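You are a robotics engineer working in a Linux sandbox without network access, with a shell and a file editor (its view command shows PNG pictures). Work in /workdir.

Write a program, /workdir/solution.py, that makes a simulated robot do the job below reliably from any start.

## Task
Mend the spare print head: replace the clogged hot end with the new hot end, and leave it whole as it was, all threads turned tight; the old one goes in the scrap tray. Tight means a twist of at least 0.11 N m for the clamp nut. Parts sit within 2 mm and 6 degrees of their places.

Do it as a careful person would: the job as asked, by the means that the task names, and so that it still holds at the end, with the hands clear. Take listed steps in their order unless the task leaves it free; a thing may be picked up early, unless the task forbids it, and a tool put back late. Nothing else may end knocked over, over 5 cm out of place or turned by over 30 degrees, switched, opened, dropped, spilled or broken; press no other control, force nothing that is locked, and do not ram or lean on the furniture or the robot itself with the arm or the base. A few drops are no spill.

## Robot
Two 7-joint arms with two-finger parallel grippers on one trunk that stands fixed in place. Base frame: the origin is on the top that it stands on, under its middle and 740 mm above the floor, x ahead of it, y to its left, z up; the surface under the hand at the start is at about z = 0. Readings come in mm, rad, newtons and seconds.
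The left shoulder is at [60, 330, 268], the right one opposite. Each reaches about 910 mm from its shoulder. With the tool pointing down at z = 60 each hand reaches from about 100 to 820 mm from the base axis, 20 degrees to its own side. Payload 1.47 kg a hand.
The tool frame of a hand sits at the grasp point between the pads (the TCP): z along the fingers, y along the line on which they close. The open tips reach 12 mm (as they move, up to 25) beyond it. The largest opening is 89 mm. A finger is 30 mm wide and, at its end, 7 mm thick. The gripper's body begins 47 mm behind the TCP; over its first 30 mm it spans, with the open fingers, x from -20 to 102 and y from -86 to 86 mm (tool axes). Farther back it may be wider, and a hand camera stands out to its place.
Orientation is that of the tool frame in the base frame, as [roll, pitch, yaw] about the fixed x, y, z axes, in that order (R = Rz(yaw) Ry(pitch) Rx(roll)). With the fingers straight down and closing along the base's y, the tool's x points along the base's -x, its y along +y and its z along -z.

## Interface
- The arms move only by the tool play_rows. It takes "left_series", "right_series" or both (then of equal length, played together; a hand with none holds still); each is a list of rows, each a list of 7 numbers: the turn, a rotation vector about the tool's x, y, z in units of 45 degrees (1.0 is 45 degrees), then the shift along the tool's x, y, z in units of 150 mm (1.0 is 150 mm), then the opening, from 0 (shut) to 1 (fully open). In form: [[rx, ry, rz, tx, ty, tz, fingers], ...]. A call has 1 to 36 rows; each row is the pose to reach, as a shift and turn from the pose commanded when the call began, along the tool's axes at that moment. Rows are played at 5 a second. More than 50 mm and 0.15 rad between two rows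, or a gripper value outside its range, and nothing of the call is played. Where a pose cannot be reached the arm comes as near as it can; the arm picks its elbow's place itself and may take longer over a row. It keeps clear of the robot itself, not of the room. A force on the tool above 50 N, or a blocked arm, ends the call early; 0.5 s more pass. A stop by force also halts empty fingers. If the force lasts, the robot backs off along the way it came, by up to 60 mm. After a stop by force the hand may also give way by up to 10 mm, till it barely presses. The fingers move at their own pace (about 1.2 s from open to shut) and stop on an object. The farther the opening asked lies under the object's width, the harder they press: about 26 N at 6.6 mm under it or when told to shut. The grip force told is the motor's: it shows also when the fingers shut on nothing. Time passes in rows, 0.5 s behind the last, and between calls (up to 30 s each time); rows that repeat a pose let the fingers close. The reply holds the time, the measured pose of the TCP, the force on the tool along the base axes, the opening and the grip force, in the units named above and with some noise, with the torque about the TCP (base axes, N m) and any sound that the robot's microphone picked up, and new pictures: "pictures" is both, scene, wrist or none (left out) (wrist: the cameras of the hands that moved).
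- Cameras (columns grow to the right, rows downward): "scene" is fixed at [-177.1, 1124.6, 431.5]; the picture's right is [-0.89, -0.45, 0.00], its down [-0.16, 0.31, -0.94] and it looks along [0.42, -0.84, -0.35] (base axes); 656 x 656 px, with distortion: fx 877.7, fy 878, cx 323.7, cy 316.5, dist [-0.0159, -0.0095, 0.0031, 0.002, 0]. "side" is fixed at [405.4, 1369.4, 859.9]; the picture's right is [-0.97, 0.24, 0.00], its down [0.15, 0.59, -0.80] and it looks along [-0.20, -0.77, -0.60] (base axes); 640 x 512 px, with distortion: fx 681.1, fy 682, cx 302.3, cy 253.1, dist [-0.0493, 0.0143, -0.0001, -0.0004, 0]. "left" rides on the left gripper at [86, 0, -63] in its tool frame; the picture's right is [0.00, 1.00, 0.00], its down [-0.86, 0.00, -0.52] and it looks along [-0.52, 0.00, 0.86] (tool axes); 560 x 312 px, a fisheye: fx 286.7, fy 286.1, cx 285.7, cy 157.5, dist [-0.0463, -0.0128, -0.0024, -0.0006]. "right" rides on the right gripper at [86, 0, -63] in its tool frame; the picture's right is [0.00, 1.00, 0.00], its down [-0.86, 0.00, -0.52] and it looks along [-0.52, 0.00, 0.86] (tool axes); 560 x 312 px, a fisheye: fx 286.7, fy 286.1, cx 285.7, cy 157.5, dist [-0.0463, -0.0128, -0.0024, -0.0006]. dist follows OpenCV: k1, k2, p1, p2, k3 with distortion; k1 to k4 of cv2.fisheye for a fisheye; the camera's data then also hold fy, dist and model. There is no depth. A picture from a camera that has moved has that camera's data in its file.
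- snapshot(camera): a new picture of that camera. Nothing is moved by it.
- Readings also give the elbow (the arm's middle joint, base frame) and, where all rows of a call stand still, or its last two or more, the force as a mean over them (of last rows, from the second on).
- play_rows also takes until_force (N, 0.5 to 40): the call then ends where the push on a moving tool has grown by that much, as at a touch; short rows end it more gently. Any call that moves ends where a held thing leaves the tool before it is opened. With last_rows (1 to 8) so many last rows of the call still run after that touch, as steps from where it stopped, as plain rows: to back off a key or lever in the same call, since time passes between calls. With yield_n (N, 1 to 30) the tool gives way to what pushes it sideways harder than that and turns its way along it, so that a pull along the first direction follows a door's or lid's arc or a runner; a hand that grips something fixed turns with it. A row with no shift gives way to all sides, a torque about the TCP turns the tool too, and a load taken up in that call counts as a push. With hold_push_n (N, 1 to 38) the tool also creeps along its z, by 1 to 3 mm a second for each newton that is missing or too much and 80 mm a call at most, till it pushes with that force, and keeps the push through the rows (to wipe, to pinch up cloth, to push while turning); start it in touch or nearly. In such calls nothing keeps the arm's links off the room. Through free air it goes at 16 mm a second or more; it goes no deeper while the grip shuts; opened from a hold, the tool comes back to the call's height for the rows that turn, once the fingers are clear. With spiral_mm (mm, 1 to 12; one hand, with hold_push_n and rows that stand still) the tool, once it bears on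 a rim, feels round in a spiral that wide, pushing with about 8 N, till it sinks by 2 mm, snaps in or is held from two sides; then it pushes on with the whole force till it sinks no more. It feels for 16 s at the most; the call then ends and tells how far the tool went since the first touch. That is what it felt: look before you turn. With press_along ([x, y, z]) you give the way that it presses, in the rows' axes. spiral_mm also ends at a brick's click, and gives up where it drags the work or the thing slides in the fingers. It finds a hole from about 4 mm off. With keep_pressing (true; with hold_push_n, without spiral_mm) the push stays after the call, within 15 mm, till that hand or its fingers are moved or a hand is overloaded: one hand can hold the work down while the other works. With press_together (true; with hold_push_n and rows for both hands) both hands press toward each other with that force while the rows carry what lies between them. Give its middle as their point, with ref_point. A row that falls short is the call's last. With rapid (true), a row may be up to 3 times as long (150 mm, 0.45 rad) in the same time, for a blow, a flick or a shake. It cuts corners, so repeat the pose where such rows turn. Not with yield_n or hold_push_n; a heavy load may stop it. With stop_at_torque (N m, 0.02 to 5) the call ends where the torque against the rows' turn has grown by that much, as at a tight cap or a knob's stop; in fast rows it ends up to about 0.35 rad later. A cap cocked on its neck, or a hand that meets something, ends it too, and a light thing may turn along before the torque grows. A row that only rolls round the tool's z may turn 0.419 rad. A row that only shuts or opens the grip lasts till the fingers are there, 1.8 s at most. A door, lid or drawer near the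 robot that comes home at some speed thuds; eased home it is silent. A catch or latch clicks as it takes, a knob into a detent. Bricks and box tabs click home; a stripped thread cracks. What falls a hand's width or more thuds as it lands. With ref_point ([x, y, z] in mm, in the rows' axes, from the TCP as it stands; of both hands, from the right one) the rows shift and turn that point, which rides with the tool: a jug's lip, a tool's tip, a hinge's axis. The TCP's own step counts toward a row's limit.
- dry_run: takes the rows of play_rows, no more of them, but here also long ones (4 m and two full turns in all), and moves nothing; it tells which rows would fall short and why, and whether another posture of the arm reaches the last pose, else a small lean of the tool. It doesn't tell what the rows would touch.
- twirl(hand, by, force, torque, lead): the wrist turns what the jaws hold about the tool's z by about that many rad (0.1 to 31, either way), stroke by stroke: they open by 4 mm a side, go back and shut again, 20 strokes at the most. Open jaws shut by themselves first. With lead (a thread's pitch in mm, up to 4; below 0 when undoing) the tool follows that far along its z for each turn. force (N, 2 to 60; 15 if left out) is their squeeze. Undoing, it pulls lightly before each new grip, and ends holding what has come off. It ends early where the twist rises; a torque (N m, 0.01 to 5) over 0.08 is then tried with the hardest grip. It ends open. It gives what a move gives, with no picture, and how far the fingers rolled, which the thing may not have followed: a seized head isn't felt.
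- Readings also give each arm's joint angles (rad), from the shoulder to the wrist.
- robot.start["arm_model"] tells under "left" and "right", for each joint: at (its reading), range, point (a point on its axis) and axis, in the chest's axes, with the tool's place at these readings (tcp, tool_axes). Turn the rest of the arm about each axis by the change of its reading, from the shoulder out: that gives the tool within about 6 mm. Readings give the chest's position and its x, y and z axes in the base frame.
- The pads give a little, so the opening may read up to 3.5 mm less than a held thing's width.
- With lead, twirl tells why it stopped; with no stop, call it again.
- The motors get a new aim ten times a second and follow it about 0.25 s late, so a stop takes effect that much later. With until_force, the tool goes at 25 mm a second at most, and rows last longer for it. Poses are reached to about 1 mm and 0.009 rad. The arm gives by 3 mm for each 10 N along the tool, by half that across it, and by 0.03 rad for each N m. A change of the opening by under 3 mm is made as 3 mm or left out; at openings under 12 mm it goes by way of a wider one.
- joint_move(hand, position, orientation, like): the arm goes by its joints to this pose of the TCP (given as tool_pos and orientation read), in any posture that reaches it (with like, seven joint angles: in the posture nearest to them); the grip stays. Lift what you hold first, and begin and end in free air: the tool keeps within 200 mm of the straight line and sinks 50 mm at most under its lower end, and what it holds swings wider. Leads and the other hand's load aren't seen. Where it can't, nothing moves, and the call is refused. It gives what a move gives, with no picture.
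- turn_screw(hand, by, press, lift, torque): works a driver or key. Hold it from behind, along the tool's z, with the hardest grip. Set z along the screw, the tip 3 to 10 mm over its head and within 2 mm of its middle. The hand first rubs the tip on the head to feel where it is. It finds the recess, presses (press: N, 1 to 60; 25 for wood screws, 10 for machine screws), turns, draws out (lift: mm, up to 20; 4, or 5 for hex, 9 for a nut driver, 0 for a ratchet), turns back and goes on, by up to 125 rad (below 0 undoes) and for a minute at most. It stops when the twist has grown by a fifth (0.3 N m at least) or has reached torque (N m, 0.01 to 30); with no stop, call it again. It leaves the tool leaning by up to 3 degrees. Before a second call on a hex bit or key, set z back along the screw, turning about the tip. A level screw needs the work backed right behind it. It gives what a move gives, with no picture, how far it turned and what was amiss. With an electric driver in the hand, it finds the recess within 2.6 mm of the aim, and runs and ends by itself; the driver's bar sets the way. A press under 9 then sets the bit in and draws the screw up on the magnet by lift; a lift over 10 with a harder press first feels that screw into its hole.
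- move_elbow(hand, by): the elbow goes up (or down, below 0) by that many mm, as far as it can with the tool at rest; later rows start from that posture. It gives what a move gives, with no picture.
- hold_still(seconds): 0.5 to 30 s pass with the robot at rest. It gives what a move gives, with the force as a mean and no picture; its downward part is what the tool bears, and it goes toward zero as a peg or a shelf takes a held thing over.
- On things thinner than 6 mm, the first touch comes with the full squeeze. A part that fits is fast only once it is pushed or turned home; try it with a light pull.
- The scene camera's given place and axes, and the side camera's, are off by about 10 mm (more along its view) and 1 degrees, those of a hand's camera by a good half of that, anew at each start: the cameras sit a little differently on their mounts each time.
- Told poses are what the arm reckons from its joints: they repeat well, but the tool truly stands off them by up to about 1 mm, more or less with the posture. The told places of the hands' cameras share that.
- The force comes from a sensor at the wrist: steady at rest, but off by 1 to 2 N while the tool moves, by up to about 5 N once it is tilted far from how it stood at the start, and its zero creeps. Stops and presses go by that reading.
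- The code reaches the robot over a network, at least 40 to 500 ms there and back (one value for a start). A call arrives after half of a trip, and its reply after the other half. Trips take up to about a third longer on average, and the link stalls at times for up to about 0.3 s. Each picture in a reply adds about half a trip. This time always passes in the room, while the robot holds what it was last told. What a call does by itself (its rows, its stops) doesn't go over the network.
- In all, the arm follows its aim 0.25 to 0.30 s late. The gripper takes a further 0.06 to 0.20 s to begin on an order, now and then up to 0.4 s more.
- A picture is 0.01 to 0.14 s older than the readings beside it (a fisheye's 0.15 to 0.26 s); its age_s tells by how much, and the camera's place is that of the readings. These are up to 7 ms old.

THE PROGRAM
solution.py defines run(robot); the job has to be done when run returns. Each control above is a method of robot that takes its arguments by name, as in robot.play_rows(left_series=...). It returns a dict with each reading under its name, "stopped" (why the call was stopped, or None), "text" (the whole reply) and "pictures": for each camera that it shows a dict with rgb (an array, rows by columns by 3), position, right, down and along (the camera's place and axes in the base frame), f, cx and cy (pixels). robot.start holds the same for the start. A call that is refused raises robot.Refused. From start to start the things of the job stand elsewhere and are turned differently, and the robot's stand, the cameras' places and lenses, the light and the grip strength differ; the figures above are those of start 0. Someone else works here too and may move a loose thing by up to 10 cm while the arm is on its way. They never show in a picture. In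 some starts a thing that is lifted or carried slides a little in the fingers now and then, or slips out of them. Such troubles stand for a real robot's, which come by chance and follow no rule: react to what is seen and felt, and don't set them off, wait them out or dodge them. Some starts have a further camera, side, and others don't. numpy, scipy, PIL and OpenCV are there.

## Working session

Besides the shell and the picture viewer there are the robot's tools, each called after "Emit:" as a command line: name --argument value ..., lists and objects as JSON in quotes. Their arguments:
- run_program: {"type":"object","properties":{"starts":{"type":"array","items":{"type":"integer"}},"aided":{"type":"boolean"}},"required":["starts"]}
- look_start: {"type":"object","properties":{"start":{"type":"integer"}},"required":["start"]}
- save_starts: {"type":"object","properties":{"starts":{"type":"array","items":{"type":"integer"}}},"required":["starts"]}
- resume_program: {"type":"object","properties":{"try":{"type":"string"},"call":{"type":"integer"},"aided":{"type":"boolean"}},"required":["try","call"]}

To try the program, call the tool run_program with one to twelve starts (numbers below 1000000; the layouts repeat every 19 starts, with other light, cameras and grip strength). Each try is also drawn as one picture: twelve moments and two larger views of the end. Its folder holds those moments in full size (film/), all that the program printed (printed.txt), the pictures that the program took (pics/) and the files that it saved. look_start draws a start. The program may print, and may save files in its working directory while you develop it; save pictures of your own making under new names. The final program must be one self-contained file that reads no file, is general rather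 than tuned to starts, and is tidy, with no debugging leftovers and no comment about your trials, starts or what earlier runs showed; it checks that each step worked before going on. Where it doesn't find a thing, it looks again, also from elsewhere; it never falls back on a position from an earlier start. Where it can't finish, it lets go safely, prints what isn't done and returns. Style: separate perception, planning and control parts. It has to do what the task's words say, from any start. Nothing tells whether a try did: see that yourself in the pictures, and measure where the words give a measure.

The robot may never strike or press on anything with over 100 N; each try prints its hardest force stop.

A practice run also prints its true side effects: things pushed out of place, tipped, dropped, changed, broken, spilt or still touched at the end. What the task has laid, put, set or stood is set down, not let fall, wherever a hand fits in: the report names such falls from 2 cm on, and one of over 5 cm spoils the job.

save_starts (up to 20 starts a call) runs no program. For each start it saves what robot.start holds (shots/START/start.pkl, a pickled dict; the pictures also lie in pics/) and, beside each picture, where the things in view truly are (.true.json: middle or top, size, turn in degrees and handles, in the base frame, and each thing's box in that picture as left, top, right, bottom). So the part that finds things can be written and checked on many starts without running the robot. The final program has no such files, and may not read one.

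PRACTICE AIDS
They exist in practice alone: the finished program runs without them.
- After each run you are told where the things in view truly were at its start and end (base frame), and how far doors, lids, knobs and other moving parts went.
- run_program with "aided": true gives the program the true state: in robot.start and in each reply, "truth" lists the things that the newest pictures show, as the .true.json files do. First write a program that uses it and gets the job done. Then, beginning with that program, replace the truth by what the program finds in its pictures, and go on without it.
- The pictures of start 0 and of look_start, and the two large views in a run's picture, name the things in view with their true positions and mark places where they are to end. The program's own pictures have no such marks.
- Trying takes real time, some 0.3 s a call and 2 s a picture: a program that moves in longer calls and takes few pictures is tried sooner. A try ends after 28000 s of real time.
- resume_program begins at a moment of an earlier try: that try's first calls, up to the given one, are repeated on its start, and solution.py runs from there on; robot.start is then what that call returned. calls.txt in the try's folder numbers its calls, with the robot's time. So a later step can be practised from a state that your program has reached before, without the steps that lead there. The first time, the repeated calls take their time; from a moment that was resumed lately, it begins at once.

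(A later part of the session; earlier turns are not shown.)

View /workdir/v/a.png

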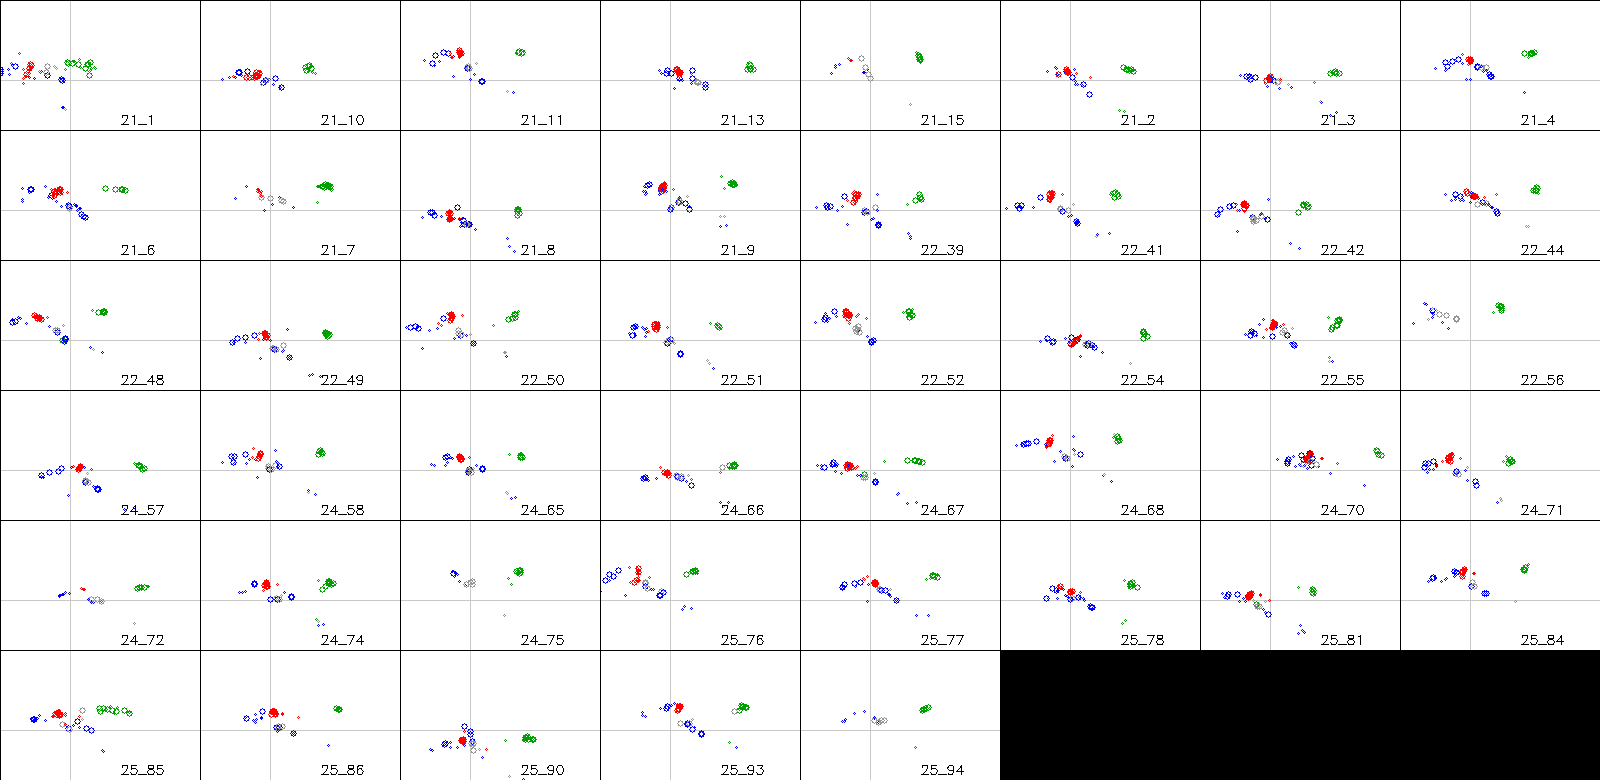

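```bash
cd /workdir; ls; ls dev; wc -l src/*; cat src/a_head.py src/b0_cam.py
```

```text
build.sh
dev
pics
runs
shots
solution.py
src
start0
tools_list.py
v
base.py
cam.py
dims.pkl
dims.py
e1.py
e2.py
e3.py
e4.py
e5.py
e6.py
e7.py
e8.py
e9.py
ed.py
feas.py
hook.py
hot.py
kin.py
last_solution.py
leaf.py
lg.sh
lib.py
mkscenes.py
mount9.pkl
ov.py
p1.py
p2.py
rect.py
reg.pkl
reg.py
s1.py
scenes.pkl
show.py
sim.py
src_024
st.py
sum.py
t1.py
t10.py
t11.py
t12.py
t13.py
t14.py
t15.py
t16.py
t17.py
t18.py
t19.py
t2.py
t20.py
t21.py
t22.py
t23.py
t24.py
t3.py
t4.py
t5.py
t6.py
t7.py
t8.py
t9.py
tr.py
tumble.py
  106 src/a_head.py
  106 src/b0_cam.py
  121 src/b1_model.py
  101 src/b2_fit.py
   84 src/b3_map.py
   96 src/b4_find.py
  130 src/b5_things.py
  300 src/c0_plan.py
  254 src/c1_scene.py
  119 src/d0_arm.py
  477 src/e_job.py
 1894 total
"""Replace the clogged hot end of the spare print head.

Lengths are in mm, angles in rad, poses are 4 x 4 matrices in the base frame.
PERCEPTION finds the things in the hand cameras' pictures, PLANNING chooses
postures, routes and places, CONTROL moves the arms and does the job.
"""
import collections
import contextlib
import functools
import itertools

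import cv2
import numpy as np
from scipy import ndimage
from scipy.sparse import csgraph, csr_matrix
from scipy.spatial import ConvexHull, cKDTree
from scipy.spatial.transform import Rotation


class Trouble(Exception):
    """A step could not be done."""


class OutOfReach(Trouble):
    """The arm has no clear posture or way for what is wanted."""


class Slipped(Trouble):
    """A held part has left the fingers."""


class Askew(Trouble):
    """A held part has to be set down and taken again."""


# =============================================================================
# GEOMETRY
# =============================================================================

def rot(axis, angle):
    """Rotation matrices about the x (0), y (1) or z (2) axis."""
    angle = np.asarray(angle, float)
    R = np.zeros(angle.shape + (3, 3))
    j, k = (axis + 1) % 3, (axis + 2) % 3
    R[..., axis, axis] = 1
    R[..., j, j] = R[..., k, k] = np.cos(angle)
    R[..., k, j] = np.sin(angle)
    R[..., j, k] = -np.sin(angle)
    return R


def pose(position=(0, 0, 0), R=np.eye(3)):
    T = np.zeros(np.broadcast_shapes(np.shape(position)[:-1], R.shape[:-2]) + (4, 4))
    T[..., :3, :3], T[..., :3, 3], T[..., 3, 3] = R, position, 1
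    return T


def shift(x=0.0, y=0.0, z=0.0):
    return pose((x, y, z))


def turn(angle, axis=2):
    return pose(R=rot(axis, angle))


def flat(x, y, z, yaw):
    return pose((x, y, z), rot(2, yaw))


def twist(v):
    """The pose of a shift v[:3] and a rotation vector v[3:]."""
    return pose(v[:3], Rotation.from_rotvec(v[3:]).as_matrix())


def untwist(T):
    return np.r_[T[:3, 3], Rotation.from_matrix(T[:3, :3]).as_rotvec()]


def apply(T, points):
    return np.asarray(points, float) @ T[:3, :3].T + T[:3, 3]


def rotate(R, v):
    return np.einsum('...ij,...j->...i', R, v)


def transposed(R):
    return np.swapaxes(R, -1, -2)


def yaw_of(T):
    return np.arctan2(T[1, 0], T[0, 0])


def compass(count):
    return np.arange(count) * 2 * np.pi / count


def wrap(angle):
    return (angle + np.pi) % (2 * np.pi) - np.pi


inv = np.linalg.inv
norm = np.linalg.norm
DOWN = turn(np.pi, 0)       # a tool that points down, its camera on the +x side


# =============================================================================
# PERCEPTION
# =============================================================================

class Camera:
    """A hand camera: its fisheye lens and its mount on the tool, which is calibrated on the print head."""
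    MOUNT_ERROR = np.array([8, 8, 8, 0.012, 0.012, 0.012])

    def __init__(self, data, tool):
        self.focal = np.array([data['f'], data['fy']])
        self.centre = np.array([data['cx'], data['cy']])
        self.distortion = np.r_[1, data['dist']][::-1]
        axes = Rotation.from_matrix(np.array([data['right'], data['down'], data['along']]).T).as_matrix()
        self.mount = inv(tool) @ pose(data['position'], axes)
        self.calibrated = False
        rows, columns = np.indices(np.shape(data['rgb'])[:2])
        self.field = self.rays(np.dstack([columns, rows])).astype(np.float32)

    def pixels(self, points):
        """Where points of the camera's frame appear."""
        radius = np.maximum(np.hypot(points[..., 0], points[..., 1]), 1e-9)
        angle = np.minimum(np.arctan2(radius, points[..., 2]), 1.5)
        scale = angle * np.polyval(self.distortion, angle ** 2) / radius
        return self.centre + self.focal * points[..., :2] * scale[..., None]

    def rays(self, pixels):
        plane = (pixels - self.centre) / self.focal
        radius = np.maximum(norm(plane, axis=-1, keepdims=True), 1e-9)
        angle = radius
        for _ in range(10):
            angle = np.minimum(radius / np.polyval(self.distortion, angle ** 2), 1.5)
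        return np.concatenate([plane / radius * np.sin(angle), np.cos(angle)], -1)


class Picture:
    """A hand camera's picture, with the tool's pose and the opening when it was taken."""

    def __init__(self, camera, rgb, tool, opening):
        self.camera, self.tool, self.opening = camera, tool, opening
        self.rgb = np.asarray(rgb, np.float32)

    @property
    def eye(self):
        return self.tool @ self.camera.mount

    def pixels(self, points):
        return self.camera.pixels(apply(inv(self.eye), points))

    def on_level(self, pixels, height):
        """Where the rays of these pixels meet a level plane."""
        rays = self.camera.rays(np.asarray(pixels, float)) @ self.eye[:3, :3].T
        return self.eye[:3, 3] + rays * (height - self.eye[2, 3]) / np.minimum(rays[..., 2:], -0.05)

    def sample(self, layer, points):
        """A layer's values where an array of points (rows, columns, 3) appears; 0 outside the picture."""
        return cv2.remap(layer.astype(np.float32), self.pixels(points).astype(np.float32), None, cv2.INTER_LINEAR)

    def open_view(self):
        """The pixels that show the room: not the dark corners, nor the fingers."""
        mask = (self.camera.field[..., 2] > 0.55).astype(np.uint8)
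        for solid in fingers(round(self.opening), 4).solids:
            corners = self.camera.pixels(apply(inv(self.camera.mount), solid.corners))
            cv2.fillConvexPoly(mask, cv2.convexHull(corners.round().astype(np.int32)), 0)
        return mask > 0

    def bench(self):
        """The pixels of bare bench top: smooth regions with the colour of the bluest large one."""
        level = np.log(cv2.GaussianBlur(self.rgb, (0, 0), 1.3) + 8)
        slope = np.hypot(cv2.Sobel(level, cv2.CV_32F, 1, 0), cv2.Sobel(level, cv2.CV_32F, 0, 1)).max(2) / 8
        smooth = self.open_view & (slope < max(0.028, 3.2 * np.percentile(slope[self.open_view], 25)))
        labels, _ = ndimage.label(ndimage.binary_opening(smooth, iterations=2))
        area = np.bincount(labels.ravel())
        red, green, blue = (np.bincount(labels.ravel(), level[..., c].ravel()) / area for c in range(3))
        area[0] = 0
        blueness, greenness, light = blue - red, 2 * green - red - blue, (red + green + blue) / 3
        large = np.flatnonzero((area > 3000) & (light > np.log(25)) & (light < np.log(190)) & (abs(blueness - 0.3) < 0.3))
        if not len(large):
            return np.zeros(labels.shape, bool)
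        best = large[blueness[large].argmax()]
        alike = ((area > 120) & (abs(blueness - blueness[best]) < 0.135) & (abs(greenness - greenness[best]) < 0.08)
                 & (abs(light - light[best]) < 0.9) & (light < np.log(205)))
        return alike[labels]

    def paints(self):
        """How much each pixel looks like each paint, from -1 to 1, judged against the bench nearby."""
        level = np.log(cv2.GaussianBlur(self.rgb, (0, 0), 0.8) + 8)
        weight = self.bench.astype(np.float32)[..., None]
        usual = np.median(level[self.bench], axis=0) if self.bench.any() else np.log([72, 88, 98])
        nearby = cv2.GaussianBlur(np.dstack([level * weight, weight])[::4, ::4], (0, 0), 5)
        nearby = (nearby[..., :3] + 0.01 * usual) / (nearby[..., 3:] + 0.01)
        red, green, blue = np.moveaxis(level - cv2.resize(nearby, level.shape[1::-1]), -1, 0)
        warm, light = red - blue, (red + green + blue) / 3
        paints = {
            'blue': (-warm - 0.4) / 0.2,
            'red': (red - green - 0.55 - 1.5 * np.maximum(green - blue - 0.2, 0)) / 0.2,
            'black': np.minimum((-light - 0.45) / 0.25, (0.6 - abs(warm - 0.2)) / 0.2),
            'metal': np.minimum.reduce([(warm - 0.11) / 0.07, (0.9 - warm) / 0.2, (light + 0.5) / 0.2,
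                                        (red - green + 0.05) / 0.05]),
        }
        return {name: (np.clip(layer, -1, 1) * self.open_view).astype(np.float32) for name, layer in paints.items()}
```

```bash
cd /workdir; cat src/b3_map.py; cat dev/reg.py; cat dev/leaf.py; cat /tmp/m.py
```

```text
class BenchMap:
    """What a set of pictures shows of the bench top, on a grid."""
    CELL = 4.0
    CORNER = np.array([-500.0, -950.0])

    def __init__(self, robot_spheres):
        rows, columns = np.indices((350, 475))
        self.cells = np.dstack([self.CORNER[0] + self.CELL * rows, self.CORNER[1] + self.CELL * columns, 0 * rows])
        self.bare = np.zeros(rows.shape, bool)
        self.pictures = []      # the first ones, in which things are sought
        ring = np.array([(np.cos(a), np.sin(a)) for a in compass(8)])
        self.robot = (robot_spheres[:, None, :2] + robot_spheres[:, None, 3:] * ring).reshape(-1, 2)

    def add(self, picture):
        self.pictures = [*self.pictures, picture][:20]
        near = norm(self.cells[..., :2] - picture.eye[:2, 3], axis=-1) < 1.5 * picture.eye[2, 3]
        self.bare |= near & (picture.sample(picture.bench, self.cells) > 0.9)

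    def top(self):
        """Points of the bench top, without stray patches."""
        labels, _ = ndimage.label(ndimage.binary_opening(self.bare, iterations=3))
        area = np.bincount(labels.ravel())
        area[0] = 0
        return self.cells[area[labels] * self.CELL ** 2 > 12000][:, :2]

    def outline(self):
        """Half planes (nx, ny, offset) round the bench and the robot as it stood: a room has no wall in there."""
        return ConvexHull(np.vstack([self.robot, self.top()])).equations

    def leaflets(self):
        """The poses of the standing leaflets: paper inside their foot and sides, and the bench seen past them."""
        heights = np.arange(0, 211, 30)
        clear, paper = np.zeros((2, len(heights)) + self.bare.shape, np.float32)
        for picture, (k, height) in itertools.product(self.pictures, enumerate(heights)):
            bench, metal = np.moveaxis(picture.sample(np.dstack([picture.bench, picture.paints['metal']]),
                                                      self.cells + (0, 0, height)), -1, 0)
            clear[k], paper[k] = np.maximum(clear[k], bench), paper[k] + metal
        clear, solid = (ndimage.gaussian_filter(layer, (0, 1, 1)) for layer in (clear, (1 - clear) * (paper > 0)))
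        depths, levels = heights * np.tan(np.radians(30)), np.arange(len(heights))
        foot = np.linspace(-195, 195, 14)

        def score(places):
            def at(layer, level, depth, along):
                c, s = np.cos(places[:, 2:]), np.sin(places[:, 2:])
                i = (places[:, :1] + c * depth - s * along - self.CORNER[0]) / self.CELL
                j = (places[:, 1:2] + s * depth + c * along - self.CORNER[1]) / self.CELL
                return layer[level, np.clip(i + 0.5, 0, layer.shape[1] - 1).astype(int),
                             np.clip(j + 0.5, 0, layer.shape[2] - 1).astype(int)]

            front = (at(clear, 0, -11, foot) * at(solid, 0, 7, foot)).mean(1)
            sides = [(at(clear, levels, depths + 4, 222 * s) * at(solid, levels, depths + 4, 202 * s)).mean(1) for s in (1, -1)]
            gaps = sum(at(clear, k, depth, foot).mean(1) for k, depth in ((0, 20), (0, 90), (0, 170), (3, 60), (6, 112)))
            return np.sqrt(front * (sides[0] + sides[1])) - 0.6 * gaps

        starts = self.cells[(solid[0] > 0.1) & (ndimage.maximum_filter(clear[0], 25) > 0.5)][::3, :2]
        places = np.vstack([np.c_[starts, np.full(len(starts), yaw)] for yaw in np.arange(120) * np.pi / 60])
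        scores, found = np.concatenate([score(part) for part in np.array_split(places, 60)]), []
        steps = np.array(list(itertools.product(np.arange(-10, 11, 2), np.arange(-10, 11, 2), np.arange(-4, 5) * 0.008)))
        for _ in range(25):
            if not len(places) or scores.max() < 0.2:
                break
            best = places[scores.argmax()]
            weights = np.exp(40 * score(best + steps))
            x, y, yaw = best + weights @ steps / weights.sum()
            leaflet = self.traced(flat(x, y, 0, yaw), max(0.6, 1.12 - scores.max()))
            if leaflet is None:
                others = (norm(places[:, :2] - best[:2], axis=1) > 35) | (abs(wrap(places[:, 2] - best[2])) > 0.2)
            else:
                found.append(leaflet)
                middles = places[:, :2] + 95 * np.c_[np.cos(places[:, 2]), np.sin(places[:, 2])]
                others = (abs(apply(inv(leaflet), np.c_[middles, 0 * scores])[:, :2] - (95, 0)) > (190, 330)).any(1)
            places, scores = places[others], scores[others]
        return found

    def traced(self, guess, support):
        """A leaflet's pose from the outline of its face, if two pictures give it this much support."""
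        sightings = [Sighting(LEAFLET_FACE, picture, guess, (8, 8, 8, 0.02, 0.02, 0.02), (10, 8, 6, 4, 3, 2))
                     for picture in self.pictures]
        sightings = sorted((s for s in sightings if s.count > 40), key=lambda s: -s.support)
        if sum(s.support for s in sightings[:2]) < 2 * support:
            return None
        return fuse([s for s in sightings if s.support > 0.6], guess, (8, 8, 1e-3, 1e-5, 1e-5, 0.03))


exec(open('/workdir/dev/leaf.py').read())
SC=pickle.load(open('/workdir/dev/scenes.pkl','rb'))
def regions(p):
    level = np.log(cv2.GaussianBlur(p.rgb, (0, 0), 1.3) + 8)
    slope = np.hypot(cv2.Sobel(level, cv2.CV_32F, 1, 0), cv2.Sobel(level, cv2.CV_32F, 0, 1)).max(2) / 8
    smooth = p.open_view & (slope < max(0.028, 3.2 * np.percentile(slope[p.open_view], 25)))
    labels, n = ndimage.label(ndimage.binary_opening(smooth, iterations=2))
    return labels,n,level
def feats(r):
    b,tr=survey_of(r); n=int(r.split('start')[1])%19; LF=truth_leaflets(r); out=[]
    bare=ndimage.binary_closing(SC[n]['bare'],iterations=4)
    for k,p in enumerate(b.pictures):
        labels,N,level=regions(p); area=np.bincount(labels.ravel())
        for j in np.flatnonzero(area>400)[1:]:
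            yy,xx=np.nonzero(labels==j); i=np.random.default_rng(0).choice(len(xx),60); px=np.c_[xx[i],yy[i]]
            P=p.on_level(px,0); ij=((P[:,:2]-b.CORNER)/b.CELL).round().astype(int); ok=(ij>=0).all(1)&(ij<bare.shape).all(1)
            on=np.zeros(60,bool); on[ok]=bare[ij[ok,0],ij[ok,1]]
            paper=np.zeros(60,bool)
            for l in LF: paper|=LEAFLET.hides(apply(inv(l),p.eye[:3,3]),apply(inv(l),P))
            R,G,B=level[labels==j].mean(0)
            out.append((k,id(p.camera.focal)*0+(p.l['side']=='left' if hasattr(p,'l') else k==0),area[j],B-R,2*G-R-B,(R+G+B)/3,(on&~paper).mean(),paper.mean()))
    return r,np.array(out,float)
if __name__=='__main__' and sys.argv[0].endswith('reg.py'):
    R=[os.path.basename(os.path.dirname(d)) for d in sorted(glob.glob('/workdir/runs/02*/pics.pkl'))]
    with multiprocessing.Pool(2) as P: F=dict(P.map(feats,R,1))
    pickle.dump(F,open('/workdir/dev/reg.pkl','wb'))
exec(open('/workdir/dev/hot.py').read())
def survey_of(r):
    if os.path.exists(f'/workdir/runs/{r}/survey.pkl'):
        b,arms,tr,D=load_survey(f'/workdir/runs/{r}/survey.pkl'); return b,tr
    P,D=load_run(r); st=D['start']
    class Rb: start=st
    b=Job(Rb).scene.bench
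    n=next((k for k,p in enumerate(P) if p.l['at']['print head'] is not None),len(P))
    for p in start_pics(st)+P[:n]: b.add(p)
    return b,[t for p in P[:n] for t in p.l['truth'] or []]
def truth_leaflets(r):
    n=int(r.split('start')[1])%19
    if n==7: return [flat(-68,149,0,np.pi)]
    if n==15: return [flat(-66,57,0,np.pi)]
    out={}
    for f in glob.glob(f'/workdir/shots/{n}/pics/*.true.json')+glob.glob(f'/workdir/shots/{n+19}/pics/*.true.json'):
        for t in json.load(open(f))['things']:
            if t['name']=='leaflet': out[tuple(t['centre'])]=flat(*t['centre'][:2],0,np.radians(t['yaw']+90))@shift(-96.5)
    return list(out.values())
def ev(r):
    b,tr=survey_of(r); L=b.leaflets(); T=truth_leaflets(r); s=r+' true %d:'%len(T)
    for l in L:
        d=min([untwist(inv(t)@l) for t in T]+[np.full(6,999.)],key=norm)
        s+=' [%.0f %.0f %.0f d %.0f %.0f %.1f front %.0f]'%(*l[:2,3],np.degrees(yaw_of(l)),d[0],d[1],np.degrees(d[5]),-apply(inv(l),(60,0,0))[0])
    print(s,flush=True)
if __name__=='__main__' and sys.argv[0].endswith('leaf.py'):
    R=[os.path.basename(d) for a in sys.argv[1:] for d in sorted(glob.glob(f'/workdir/runs/{a}*'))]
    with multiprocessing.Pool(2) as P: P.map(ev,R,1)
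exec(open('/workdir/dev/leaf.py').read())
b,tr=survey_of(sys.argv[1]); ims=[]
for p in b.pictures:
    im=bgr(p).copy(); im[p.bench]=im[p.bench]*.5+(0,110,0); im[(p.paints['metal']>0.3)]=im[(p.paints['metal']>0.3)]*.6+(0,0,90); ims.append(cv2.resize(im,(400,223)))
m=mapim(b)
for l in b.leaflets(): cv2.line(m,mappx(b,apply(l,(0,-210,0))),mappx(b,apply(l,(0,210,0))),(255,255,255),2)
ims.append(cv2.resize(m,(400,223))); sheet(ims,4)
```

```bash
cd /workdir; cat src/e_job.py
```

```text
class Job:
    """The steps of the job. One arm does the work; the other keeps out of its way."""
    PITCH = 0.8 / (2 * np.pi)       # of the nut's thread, in mm per rad
    TIGHT = 0.11

    def __init__(self, robot):
        self.robot = robot
        self.arms = [Arm(robot, 'left'), Arm(robot, 'right')]
        self.scene = Scene(np.vstack([MAST] + [arm.spheres() for arm in self.arms]),
                           [arm.kin.shoulder for arm in self.arms])

    def steps(self):
        scene = self.scene
        return [
            ('find the print head, the new hot end and the scrap tray', self.get_ready),
            ('take off the clamp nut', lambda: self.shift_part(scene.nut, self.park)),
            ('take off the fan shroud', lambda: self.shift_part(scene.shroud, self.park)),
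            ('put the clogged hot end in the scrap tray', lambda: self.shift_part(scene.old, self.scrap)),
            ('put in the new hot end', lambda: self.shift_part(scene.new, self.fit_hot_end)),
            ('put on the fan shroud', lambda: self.shift_part(scene.shroud, self.fit_shroud)),
            ('put on the clamp nut and tighten it', lambda: self.shift_part(scene.nut, self.fit_nut)),
        ]

    @property
    def other(self):
        return self.arms[self.arm is self.arms[0]]

    # ---- Getting about ------------------------------------------------------

    def rise(self):
        """Go straight up until the hand is clear of the low things."""
        clear = above(self.arm.aim, self.arm.hand)
        if clear[2, 3] > self.arm.aim[2, 3] + 1:
            self.arm.line(clear)

    def travel(self, options, near=()):
        """Go to the first pose of the best option, and give that option's index."""
        arm, reason = self.arm, None
        for _ in range(6):
            self.rise()
            index, way = self.scene.plan(arm.planner, arm.q, arm.hand, self.other.spheres(), options, near)
            reason = arm.follow(way)
            if not reason:
                return index
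            options = [(cost + 3 * (k == index), poses) for k, (cost, poses) in enumerate(options)]
        raise OutOfReach(f'the arm did not get there: {reason}')

    def can_travel(self, options):
        try:
            self.travel(options)
        except OutOfReach:
            return False
        return True

    def picture(self):
        picture = self.arm.picture()
        if self.arm.load is None:
            self.scene.bench.add(picture)
        return picture

    # ---- Finding things -----------------------------------------------------

    def get_ready(self):
        scene = self.scene
        self.survey()
        for thing in (scene.head, scene.tray, scene.new):
            thing.at = next(iter(scene.candidates(thing, scene.bench.pictures)), None)
        if scene.head.at is None:
            self.search(scene.head)
        scene.place_head(scene.head.at)
        self.arm = max(self.arms, key=self.unfitness)
        self.change_hands()
        scene.leaflets = scene.bench.leaflets()
        for thing in (scene.new, scene.tray):
            if not self.confirm(thing, scene.bench.pictures):
                self.search(thing)

    def change_hands(self):
        """Set down what is held, go out of the way and let the other arm take over."""
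        scene = self.scene
        if self.arm.load:
            self.park(self.arm.load)
        self.can_travel(scene.rests(self.arm.kin.shoulder))
        self.arm, scene.head.kind = self.other, scene.head_kind()
        for thing in (scene.head, scene.tray):
            if not self.arm.camera.calibrated and thing.at is not None:
                with contextlib.suppress(Trouble):
                    self.calibrate(thing)
        if not self.arm.camera.calibrated:
            raise Trouble(f'the {self.arm.side} hand gets no good view of the work')
        scene.place_head(scene.head.at)

    def survey(self):
        """Look over the bench from high up, going further out only as far as it is seen to reach."""
        scene = self.scene
        for arm in self.arms:
            scene.bench.add(Picture(arm.camera, self.robot.start['pictures'][arm.side]['rgb'], arm.tool, arm.width))
            if arm.tool[2, 3] < 330:
                arm.line(raised(arm.aim, 330 - arm.tool[2, 3]))
        for self.arm in self.arms[::-1]:
            side = np.sign(self.arm.kin.shoulder[1])
            for y, xs in ((110, (340, 230)), (130, (170, 230)), (330, (400, 300, 230)), (560, (330, 230, 130))):
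                scene.outline = scene.bench.outline()
                if any(self.can_travel(scene.views((x, side * y, 0), 470, [Scene.STEEP])) for x in xs):
                    self.picture()
        scene.outline, scene.leaflets = scene.bench.outline(), scene.bench.leaflets()

    def unfitness(self, arm):
        """How ill an arm is placed for the job."""
        scene = self.scene
        idle = self.arms[arm is self.arms[0]]
        base = np.vstack([idle.planner.body(idle.q, idle.hand)[0], [*idle.kin.shoulder, 140]])

        def cost(options, part, *near):
            return scene.least_cost(arm.planner, hand_spheres(part.hold.opening), base, options, near)

        def grips(part):
            return scene.descents(part, part.hold.ways(part)[:5])

        total = cost(scene.strokes(False), scene.nut, scene.head)
        total += sum(cost(grips(part), part, scene.head) for part in (scene.shroud, scene.old))
        if scene.new.at is not None:
            total += min(6, cost(grips(scene.new), scene.new, scene.new))
        if scene.tray.at is not None:
            total += min(15, cost([(c, [above(at @ scene.old.grip), at @ scene.old.grip]) for c, at in scene.in_tray()],
                                  scene.old, scene.tray))
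        return total + abs(norm(scene.head.at[:2, 3] - arm.kin.shoulder[:2]) - 400) / 200

    def look_round(self, thing, distances):
        """Pictures of a thing from these distances, each from as new a side as the arm can manage."""
        visited = []

        def sameness(T):
            gaps = [abs(wrap(yaw_of(T) - yaw_of(seen))) + abs(T[2, 3] - seen[2, 3]) / 150 for seen in visited]
            return 1.5 - min(gaps + [1.5])

        for k, distance in enumerate(distances):
            point = thing.middle + 35 * np.array([np.cos(2.6 * k), np.sin(2.6 * k), 0])
            if any(self.can_travel([(cost + 5 * sameness(poses[0]), poses) for cost, poses in self.scene.views(point, d)])
                   for d in (distance, 300)):
                visited.append(self.arm.tool)
                yield self.picture()

    def calibrate(self, thing):
        """Look at a thing from all sides, to learn both its pose and how the camera sits on the hand."""
        scene, camera = self.scene, self.arm.camera
        sightings = (thing.spot(picture, scene.filter_for(thing)) for picture in self.look_round(thing, 4 * (260, 185, 185)))
        sightings = list(itertools.islice(filter(None, sightings), 6))
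        if len(sightings) < 4:
            raise Trouble(f'the {thing.name} is not seen well')
        for _ in range(3):
            thing.at = fuse(sightings, thing.at, (10, 10, 1e-3, 1e-5, 1e-5, 0.2), calibrate=camera)
            sightings = [Sighting(thing.model, s.picture, thing.at, (2, 2, 2, 0.01, 0.01, 0.03)) for s in sightings]
        camera.calibrated = True

    def glance(self, thing):
        """Tells whether a close look shows a thing standing about where it is believed to be."""
        return (any(self.can_travel(self.scene.views(thing.middle, distance)) for distance in (230, 320))
                and thing.spot(self.picture(), self.scene.filter_for(thing)))

    def study(self, part):
        """Tells whether looks from three sides show a part, any way up, about where it is believed to be."""
        scene, pictures = self.scene, list(self.look_round(part, (200, 185, 185)))
        return len(pictures) > 1 and part.study(pictures, scene.head.at, [(scene.head_model(), scene.head.at)])

    def confirm(self, thing, pictures):
        """Take a closer look at what may be the thing in these pictures. Tells whether it is found."""
        for thing.at in self.scene.candidates(thing, pictures)[:5]:
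            if self.glance(thing) if thing.upright else self.study(thing):
                return True
        return False

    def search(self, thing):
        """Look for a thing round where it was last, then all over the bench. A part may have tumbled."""
        last = thing.at if thing.at is not None else self.arm.tool
        if thing in self.scene.parts:
            thing.upright = thing.seated = False
        for point in self.scene.lookouts(last[:2, 3]):
            if (any(self.can_travel(self.scene.views((*point, 0), distance, (0.25, 0.5))) for distance in (340, 450))
                    and self.confirm(thing, [self.picture()])):
                return
        thing.at = None
        raise Trouble(f'the {thing.name} is not to be found')

    def sight_head(self, picture, but=None):
        """The head's pose as the arm reckons it in its present posture."""
        scene, part = self.scene, self.arm.load
        screens = [(part.model, picture.tool @ part.held)] if part else []
        sighting = Sighting(scene.head_model(but), picture, scene.head.at, (2, 2, 1, 0.003, 0.003, 0.02), screens=screens)
        if sighting.support < 0.3:
            raise Trouble('the print head does not look as it should')
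        return fuse([sighting], scene.head.at, (0.7, 0.7, 0.4, 0.001, 0.001, 0.004))

    def sight_load(self):
        """Take a picture, and measure in it how the part sits in the hand."""
        picture = self.picture()
        if not self.arm.load.measure_held(picture):
            raise Askew(f'the {self.arm.load.name} does not sit in the hand as it should')
        return picture

    # ---- Taking and setting down --------------------------------------------

    def shift_part(self, part, deliver):
        """Take a part and deliver it; if it slips out or ends up amiss, find it and begin again."""
        scene = self.scene
        for _ in range(24):
            try:
                if part.held is None:
                    self.unscrew() if part is scene.nut and part.seated else self.pick(part)
                if part.makeshift:
                    self.park(part)
                elif deliver(part):
                    return
            except Slipped:
                self.arm.release()
                self.search(part)
                if part is scene.old and beside(scene.tray.box(), part.middle) == 0 and part.middle[2] < 20:
                    return
            except Askew:
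                part.makeshift = True
            except OutOfReach:
                self.change_hands()
        raise Trouble(f'the {part.name} does not get to its place')

    def reach_for(self, part):
        """Go over a part with the fingers open for it. Gives the part's spin and the grip in which to take it."""
        scene = self.scene
        ways = {hold: ways for hold in part.holds for ways in [hold.ways(part)] if ways}
        self.rise()
        for part.hold in sorted(ways, key=lambda hold: ways[hold][0][0]):
            self.arm.fingers(part.hold.opening)
            with contextlib.suppress(OutOfReach):
                options = scene.descents(part, ways[part.hold])
                return ways[part.hold][self.travel(options, [scene.head if part.seated else part])][1:]
        raise OutOfReach(f'the {part.name} lies where it cannot be gripped')

    def pick(self, part):
        arm = self.arm
        for attempt in range(8):
            spin, grip = self.reach_for(part)
            if self.home_in(part, spin @ grip) and self.shut_on(part):
                arm.take(part, inv(grip), makeshift=grip is not part.grip)
                if arm.line(raised(arm.aim, 20), step=3, until_force=15):
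                    raise Trouble(f'the {part.name} does not come free')
                return self.rise()
            if not part.seated and (attempt % 3 == 2 or not part.upright):
                self.search(part)
        raise Trouble(f'the {part.name} could not be gripped')

    def home_in(self, part, grip):
        """Bring the open fingers down round a part, looking twice on the way. Tells whether they got there."""
        arm = self.arm
        for height in (35, 12):
            expected = part.at
            if part.seated:
                part.at = self.sight_head(self.picture()) @ part.seat
            elif part.upright and not part.spot(self.picture(), self.scene.filter_for(part)):
                self.search(part)
                return False
            moved = untwist(inv(expected) @ part.at)
            if norm(moved[:3]) + 60 * norm(moved[3:]) > 12 or arm.line(raised(part.at @ grip, height), until_force=8):
                return False
        return not arm.line(part.at @ grip, step=1.5, until_force=5)

    def shut_on(self, part):
        self.arm.fingers(0)
        if abs(self.arm.width - part.hold.width) < 3.5:
            return True
        self.arm.fingers(part.hold.opening)
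        return False

    def lower(self, goal, height, beyond):
        """Feel the way down from a height over a pose. Gives the height left at the touch."""
        arm = self.arm
        if not arm.line(raised(goal, height), until_force=6):
            arm.line(raised(goal, -beyond), step=0.6, until_force=3.5)
        return arm.tool[2, 3] - goal[2, 3]

    def carry_over(self, part, places, near=()):
        """Carry a part over the best of these places (cost, pose), and give that place."""
        hand = self.arm.hand
        options = [(cost, [above(T, hand), T]) for cost, place in places for T in [part.carrier(place)]]
        return places[self.travel(options, near)][1]

    def set_down(self, part, place, slack=6):
        """Set the part down on its place and let go, unless something is in the way. Tells whether it did."""
        if self.lower(part.carrier(place), 9, 4) > slack:
            return False
        self.arm.release()
        part.at, part.upright = place, True
        self.arm.line(raised(self.arm.aim, 45), step=8)
        return True

    def park(self, part):
        scene, shunned = self.scene, []
        for _ in range(6):
            place = self.carry_over(part, scene.parking(part, shunned))
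            if not part.makeshift:
                part.measure_held(self.picture())
            if self.set_down(part, place, 6 + 10 * len(shunned)):
                if part.makeshift or not part.spot(self.picture(), scene.filter_for(part)):
                    self.search(part)
                return True
            shunned.append(place[:2, 3])
        raise Trouble(f'there is no free place for the {part.name}')

    def scrap(self, part):
        scene, tray = self.scene, self.scene.tray
        for _ in range(6):
            expected = tray.at
            place = self.carry_over(part, scene.in_tray(), [tray])
            picture = self.sight_load()
            if not tray.spot(picture, scene.filter_for(tray), [(part.model, picture.tool @ part.held)]):
                self.search(tray)
            elif norm(tray.at - expected) < 15 and self.set_down(part, tray.at @ inv(expected) @ place):
                self.picture()
                return True
        raise Trouble(f'the {part.name} does not get into the tray')

    # ---- Putting the head together ------------------------------------------

    def insert(self, part, seat, proud=0.0):
        """Lower the held part onto a seat in the head, feeling for the way in if it catches. Gives the head's pose."""
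        goal = part.carrier(self.scene.head.at @ seat)
        for aside in (0, 0, 0.8, -0.8, 0, 1.5, -1.5):
            self.arm.line(raised(goal, 28), step=10)
            head = self.sight_head(self.sight_load())
            goal = raised(part.carrier(head @ shift(y=aside) @ seat), proud)
            height = self.lower(goal, 12, 2.5)
            if height < 2.8 or self.slide_in(head[:3, 0]) > min(4, height - 2.5):
                return head
        raise Trouble(f'the {part.name} does not go into its place')

    def slide_in(self, along):
        """Slide the part to and fro on the rim that it rests on until it sinks. Gives how far it sank."""
        arm = self.arm
        start, level = arm.aim, arm.tool[2, 3]
        for way in (-1.5, 1.5, -3, 3):
            arm.rub(pose(way * along) @ start)
            if arm.tool[2, 3] < level - 1:
                arm.rub(arm.tool)
                break
        return level - arm.tool[2, 3]

    def inspect(self, part):
        """From just above, see how far a part lies off its seat. Gives that, or None, and the picture."""
        self.arm.line(raised(self.arm.aim, 30), step=8)
        picture = self.picture()
        head = self.sight_head(picture)
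        part.at = head @ part.seat
        return part.misfit(picture, head, [(self.scene.head_model(part), head)]), picture

    def seat(self, part):
        """Carry a part to the head, put it in its seat and let go."""
        self.carry_over(part, [(0, self.scene.head.at @ part.seat)], [self.scene.head])
        self.sight_load()
        self.insert(part, part.seat)
        self.arm.release()
        part.seated = True

    def fit_hot_end(self, part):
        self.seat(part)
        for _ in range(12):
            misfit, picture = self.inspect(part)
            if misfit is None or norm(misfit[:3]) > 3:
                return False
            roll = heater_roll(picture, part.at)
            if abs(roll) < 0.07:
                return True
            options = self.scene.rollings(part, roll)
            _, start, end = options[self.travel(options, [self.scene.head])][1]
            if self.home_in(part, inv(part.at) @ start) and self.shut_on(part):
                self.arm.line(self.arm.aim @ inv(start) @ end, angle_step=0.04)
                self.arm.fingers(part.hold.opening)
        print(f'The heater block of the {part.name} may not be square.')
        return True

    def fit_shroud(self, part):
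        self.seat(part)
        misfit, _ = self.inspect(part)
        return misfit is not None and norm(misfit[:3]) < 2 and norm(misfit[3:]) < 0.06

    # ---- The clamp nut ------------------------------------------------------

    def reach_over_nut(self, tighten):
        """Go over the nut's stud. Gives the grip at which strokes begin, in the nut's frame, and their angle."""
        options = self.scene.strokes(tighten)
        _, start, end = options[self.travel(options, [self.scene.head])][1]
        return inv(self.scene.head.at @ NUT_SEAT) @ start, untwist(inv(start) @ end)[5]

    def regrip_nut(self, start):
        """Let go of the nut, roll back to where strokes begin and grip it again. Gives the force with open fingers."""
        self.arm.fingers(self.scene.nut.hold.opening)
        self.arm.roll(start)
        force = self.arm.read('wrist_force')
        if not self.shut_on(self.scene.nut):
            raise Slipped('the clamp nut is not between the fingers')
        return force

    def unscrew(self):
        """Turn the nut off, stroke by stroke, with a light pull that lifts it once it is free."""
        arm, nut = self.arm, self.scene.nut
        arm.fingers(nut.hold.opening)
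        grip, angle = self.reach_over_nut(tighten=False)
        if not any(self.home_in(nut, grip) or self.rise() for _ in range(3)):
            raise Trouble('the fingers do not get round the clamp nut')
        start = nut.at @ grip
        for _ in range(int(80 / abs(angle))):
            unloaded = self.regrip_nut(start)
            arm.line(raised(start, 3.2) @ turn(angle))
            pull = (unloaded - arm.read('wrist_force'))[2]
            if pull < 2 and not arm.line(raised(arm.aim, 12), step=1, until_force=7):
                arm.take(nut, inv(nut.grip) @ shift(z=3))
                return self.rise()
        raise Trouble('the clamp nut does not come off')

    def fit_nut(self, nut):
        arm = self.arm
        grip, angle = self.reach_over_nut(tighten=True)
        self.sight_load()
        stud = self.insert(nut, NUT_SEAT @ grip @ inv(nut.grip), proud=5) @ NUT_SEAT
        start = stud @ grip
        arm.line(stud @ turn(-angle) @ inv(stud) @ raised(arm.aim, -1), angle_step=0.1, stop_at_torque=0.1)
        arm.release()
        nut.seated = True

        def stroke(by, torque, speed):
            """Tells whether the twist rose to this torque."""
            self.regrip_nut(start)
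            arm.line(raised(start, -0.2 - self.PITCH * by) @ turn(by), angle_step=speed, stop_at_torque=torque)
            return 'torque' in (arm.reading['stopped'] or '')

        tight, firm_tries = False, 0
        for _ in range(int(60 / angle)):
            if stroke(angle, 0.07, 0.14):
                stroke(min(angle, 1.2), 1.7 * self.TIGHT, 0.04)
                tight, firm_tries = stroke(min(angle, 0.6), 1.2 * self.TIGHT, 0.03), firm_tries + 1
            if tight or firm_tries == 5:
                break
        arm.fingers(nut.hold.opening)
        misfit, _ = self.inspect(nut)
        down = misfit is not None and misfit[2] < 2
        if down and not tight:
            raise Trouble('the clamp nut cannot be felt to be tight')
        return down

    # ---- Ending -------------------------------------------------------------

    def withdraw(self):
        """Set down what is still held, at a free place or else right below, and take the hand up and clear."""
        arm = self.arm
        with contextlib.suppress(Trouble, self.robot.Refused):
            if arm.load:
                self.park(arm.load)
        with contextlib.suppress(Trouble, self.robot.Refused):
            if arm.load:
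                arm.line(raised(arm.aim, 20 - arm.aim[2, 3]), until_force=4)
        with contextlib.suppress(Trouble, self.robot.Refused):
            arm.load = None
            if arm.opening == 0:
                arm.fingers(arm.width + 10)
            self.rise()
            if self.scene.head.at is not None:
                self.travel(self.scene.views(self.scene.head.at[:3, 3], 330))


def run(robot):
    job = Job(robot)
    steps = job.steps()
    try:
        while steps:
            steps[0][1]()
            steps.pop(0)
    except (Trouble, robot.Refused) as reason:
        print(f'Stopped: {reason}. Not done: ' + '; '.join(name for name, _ in steps) + '.')
    job.withdraw()
```

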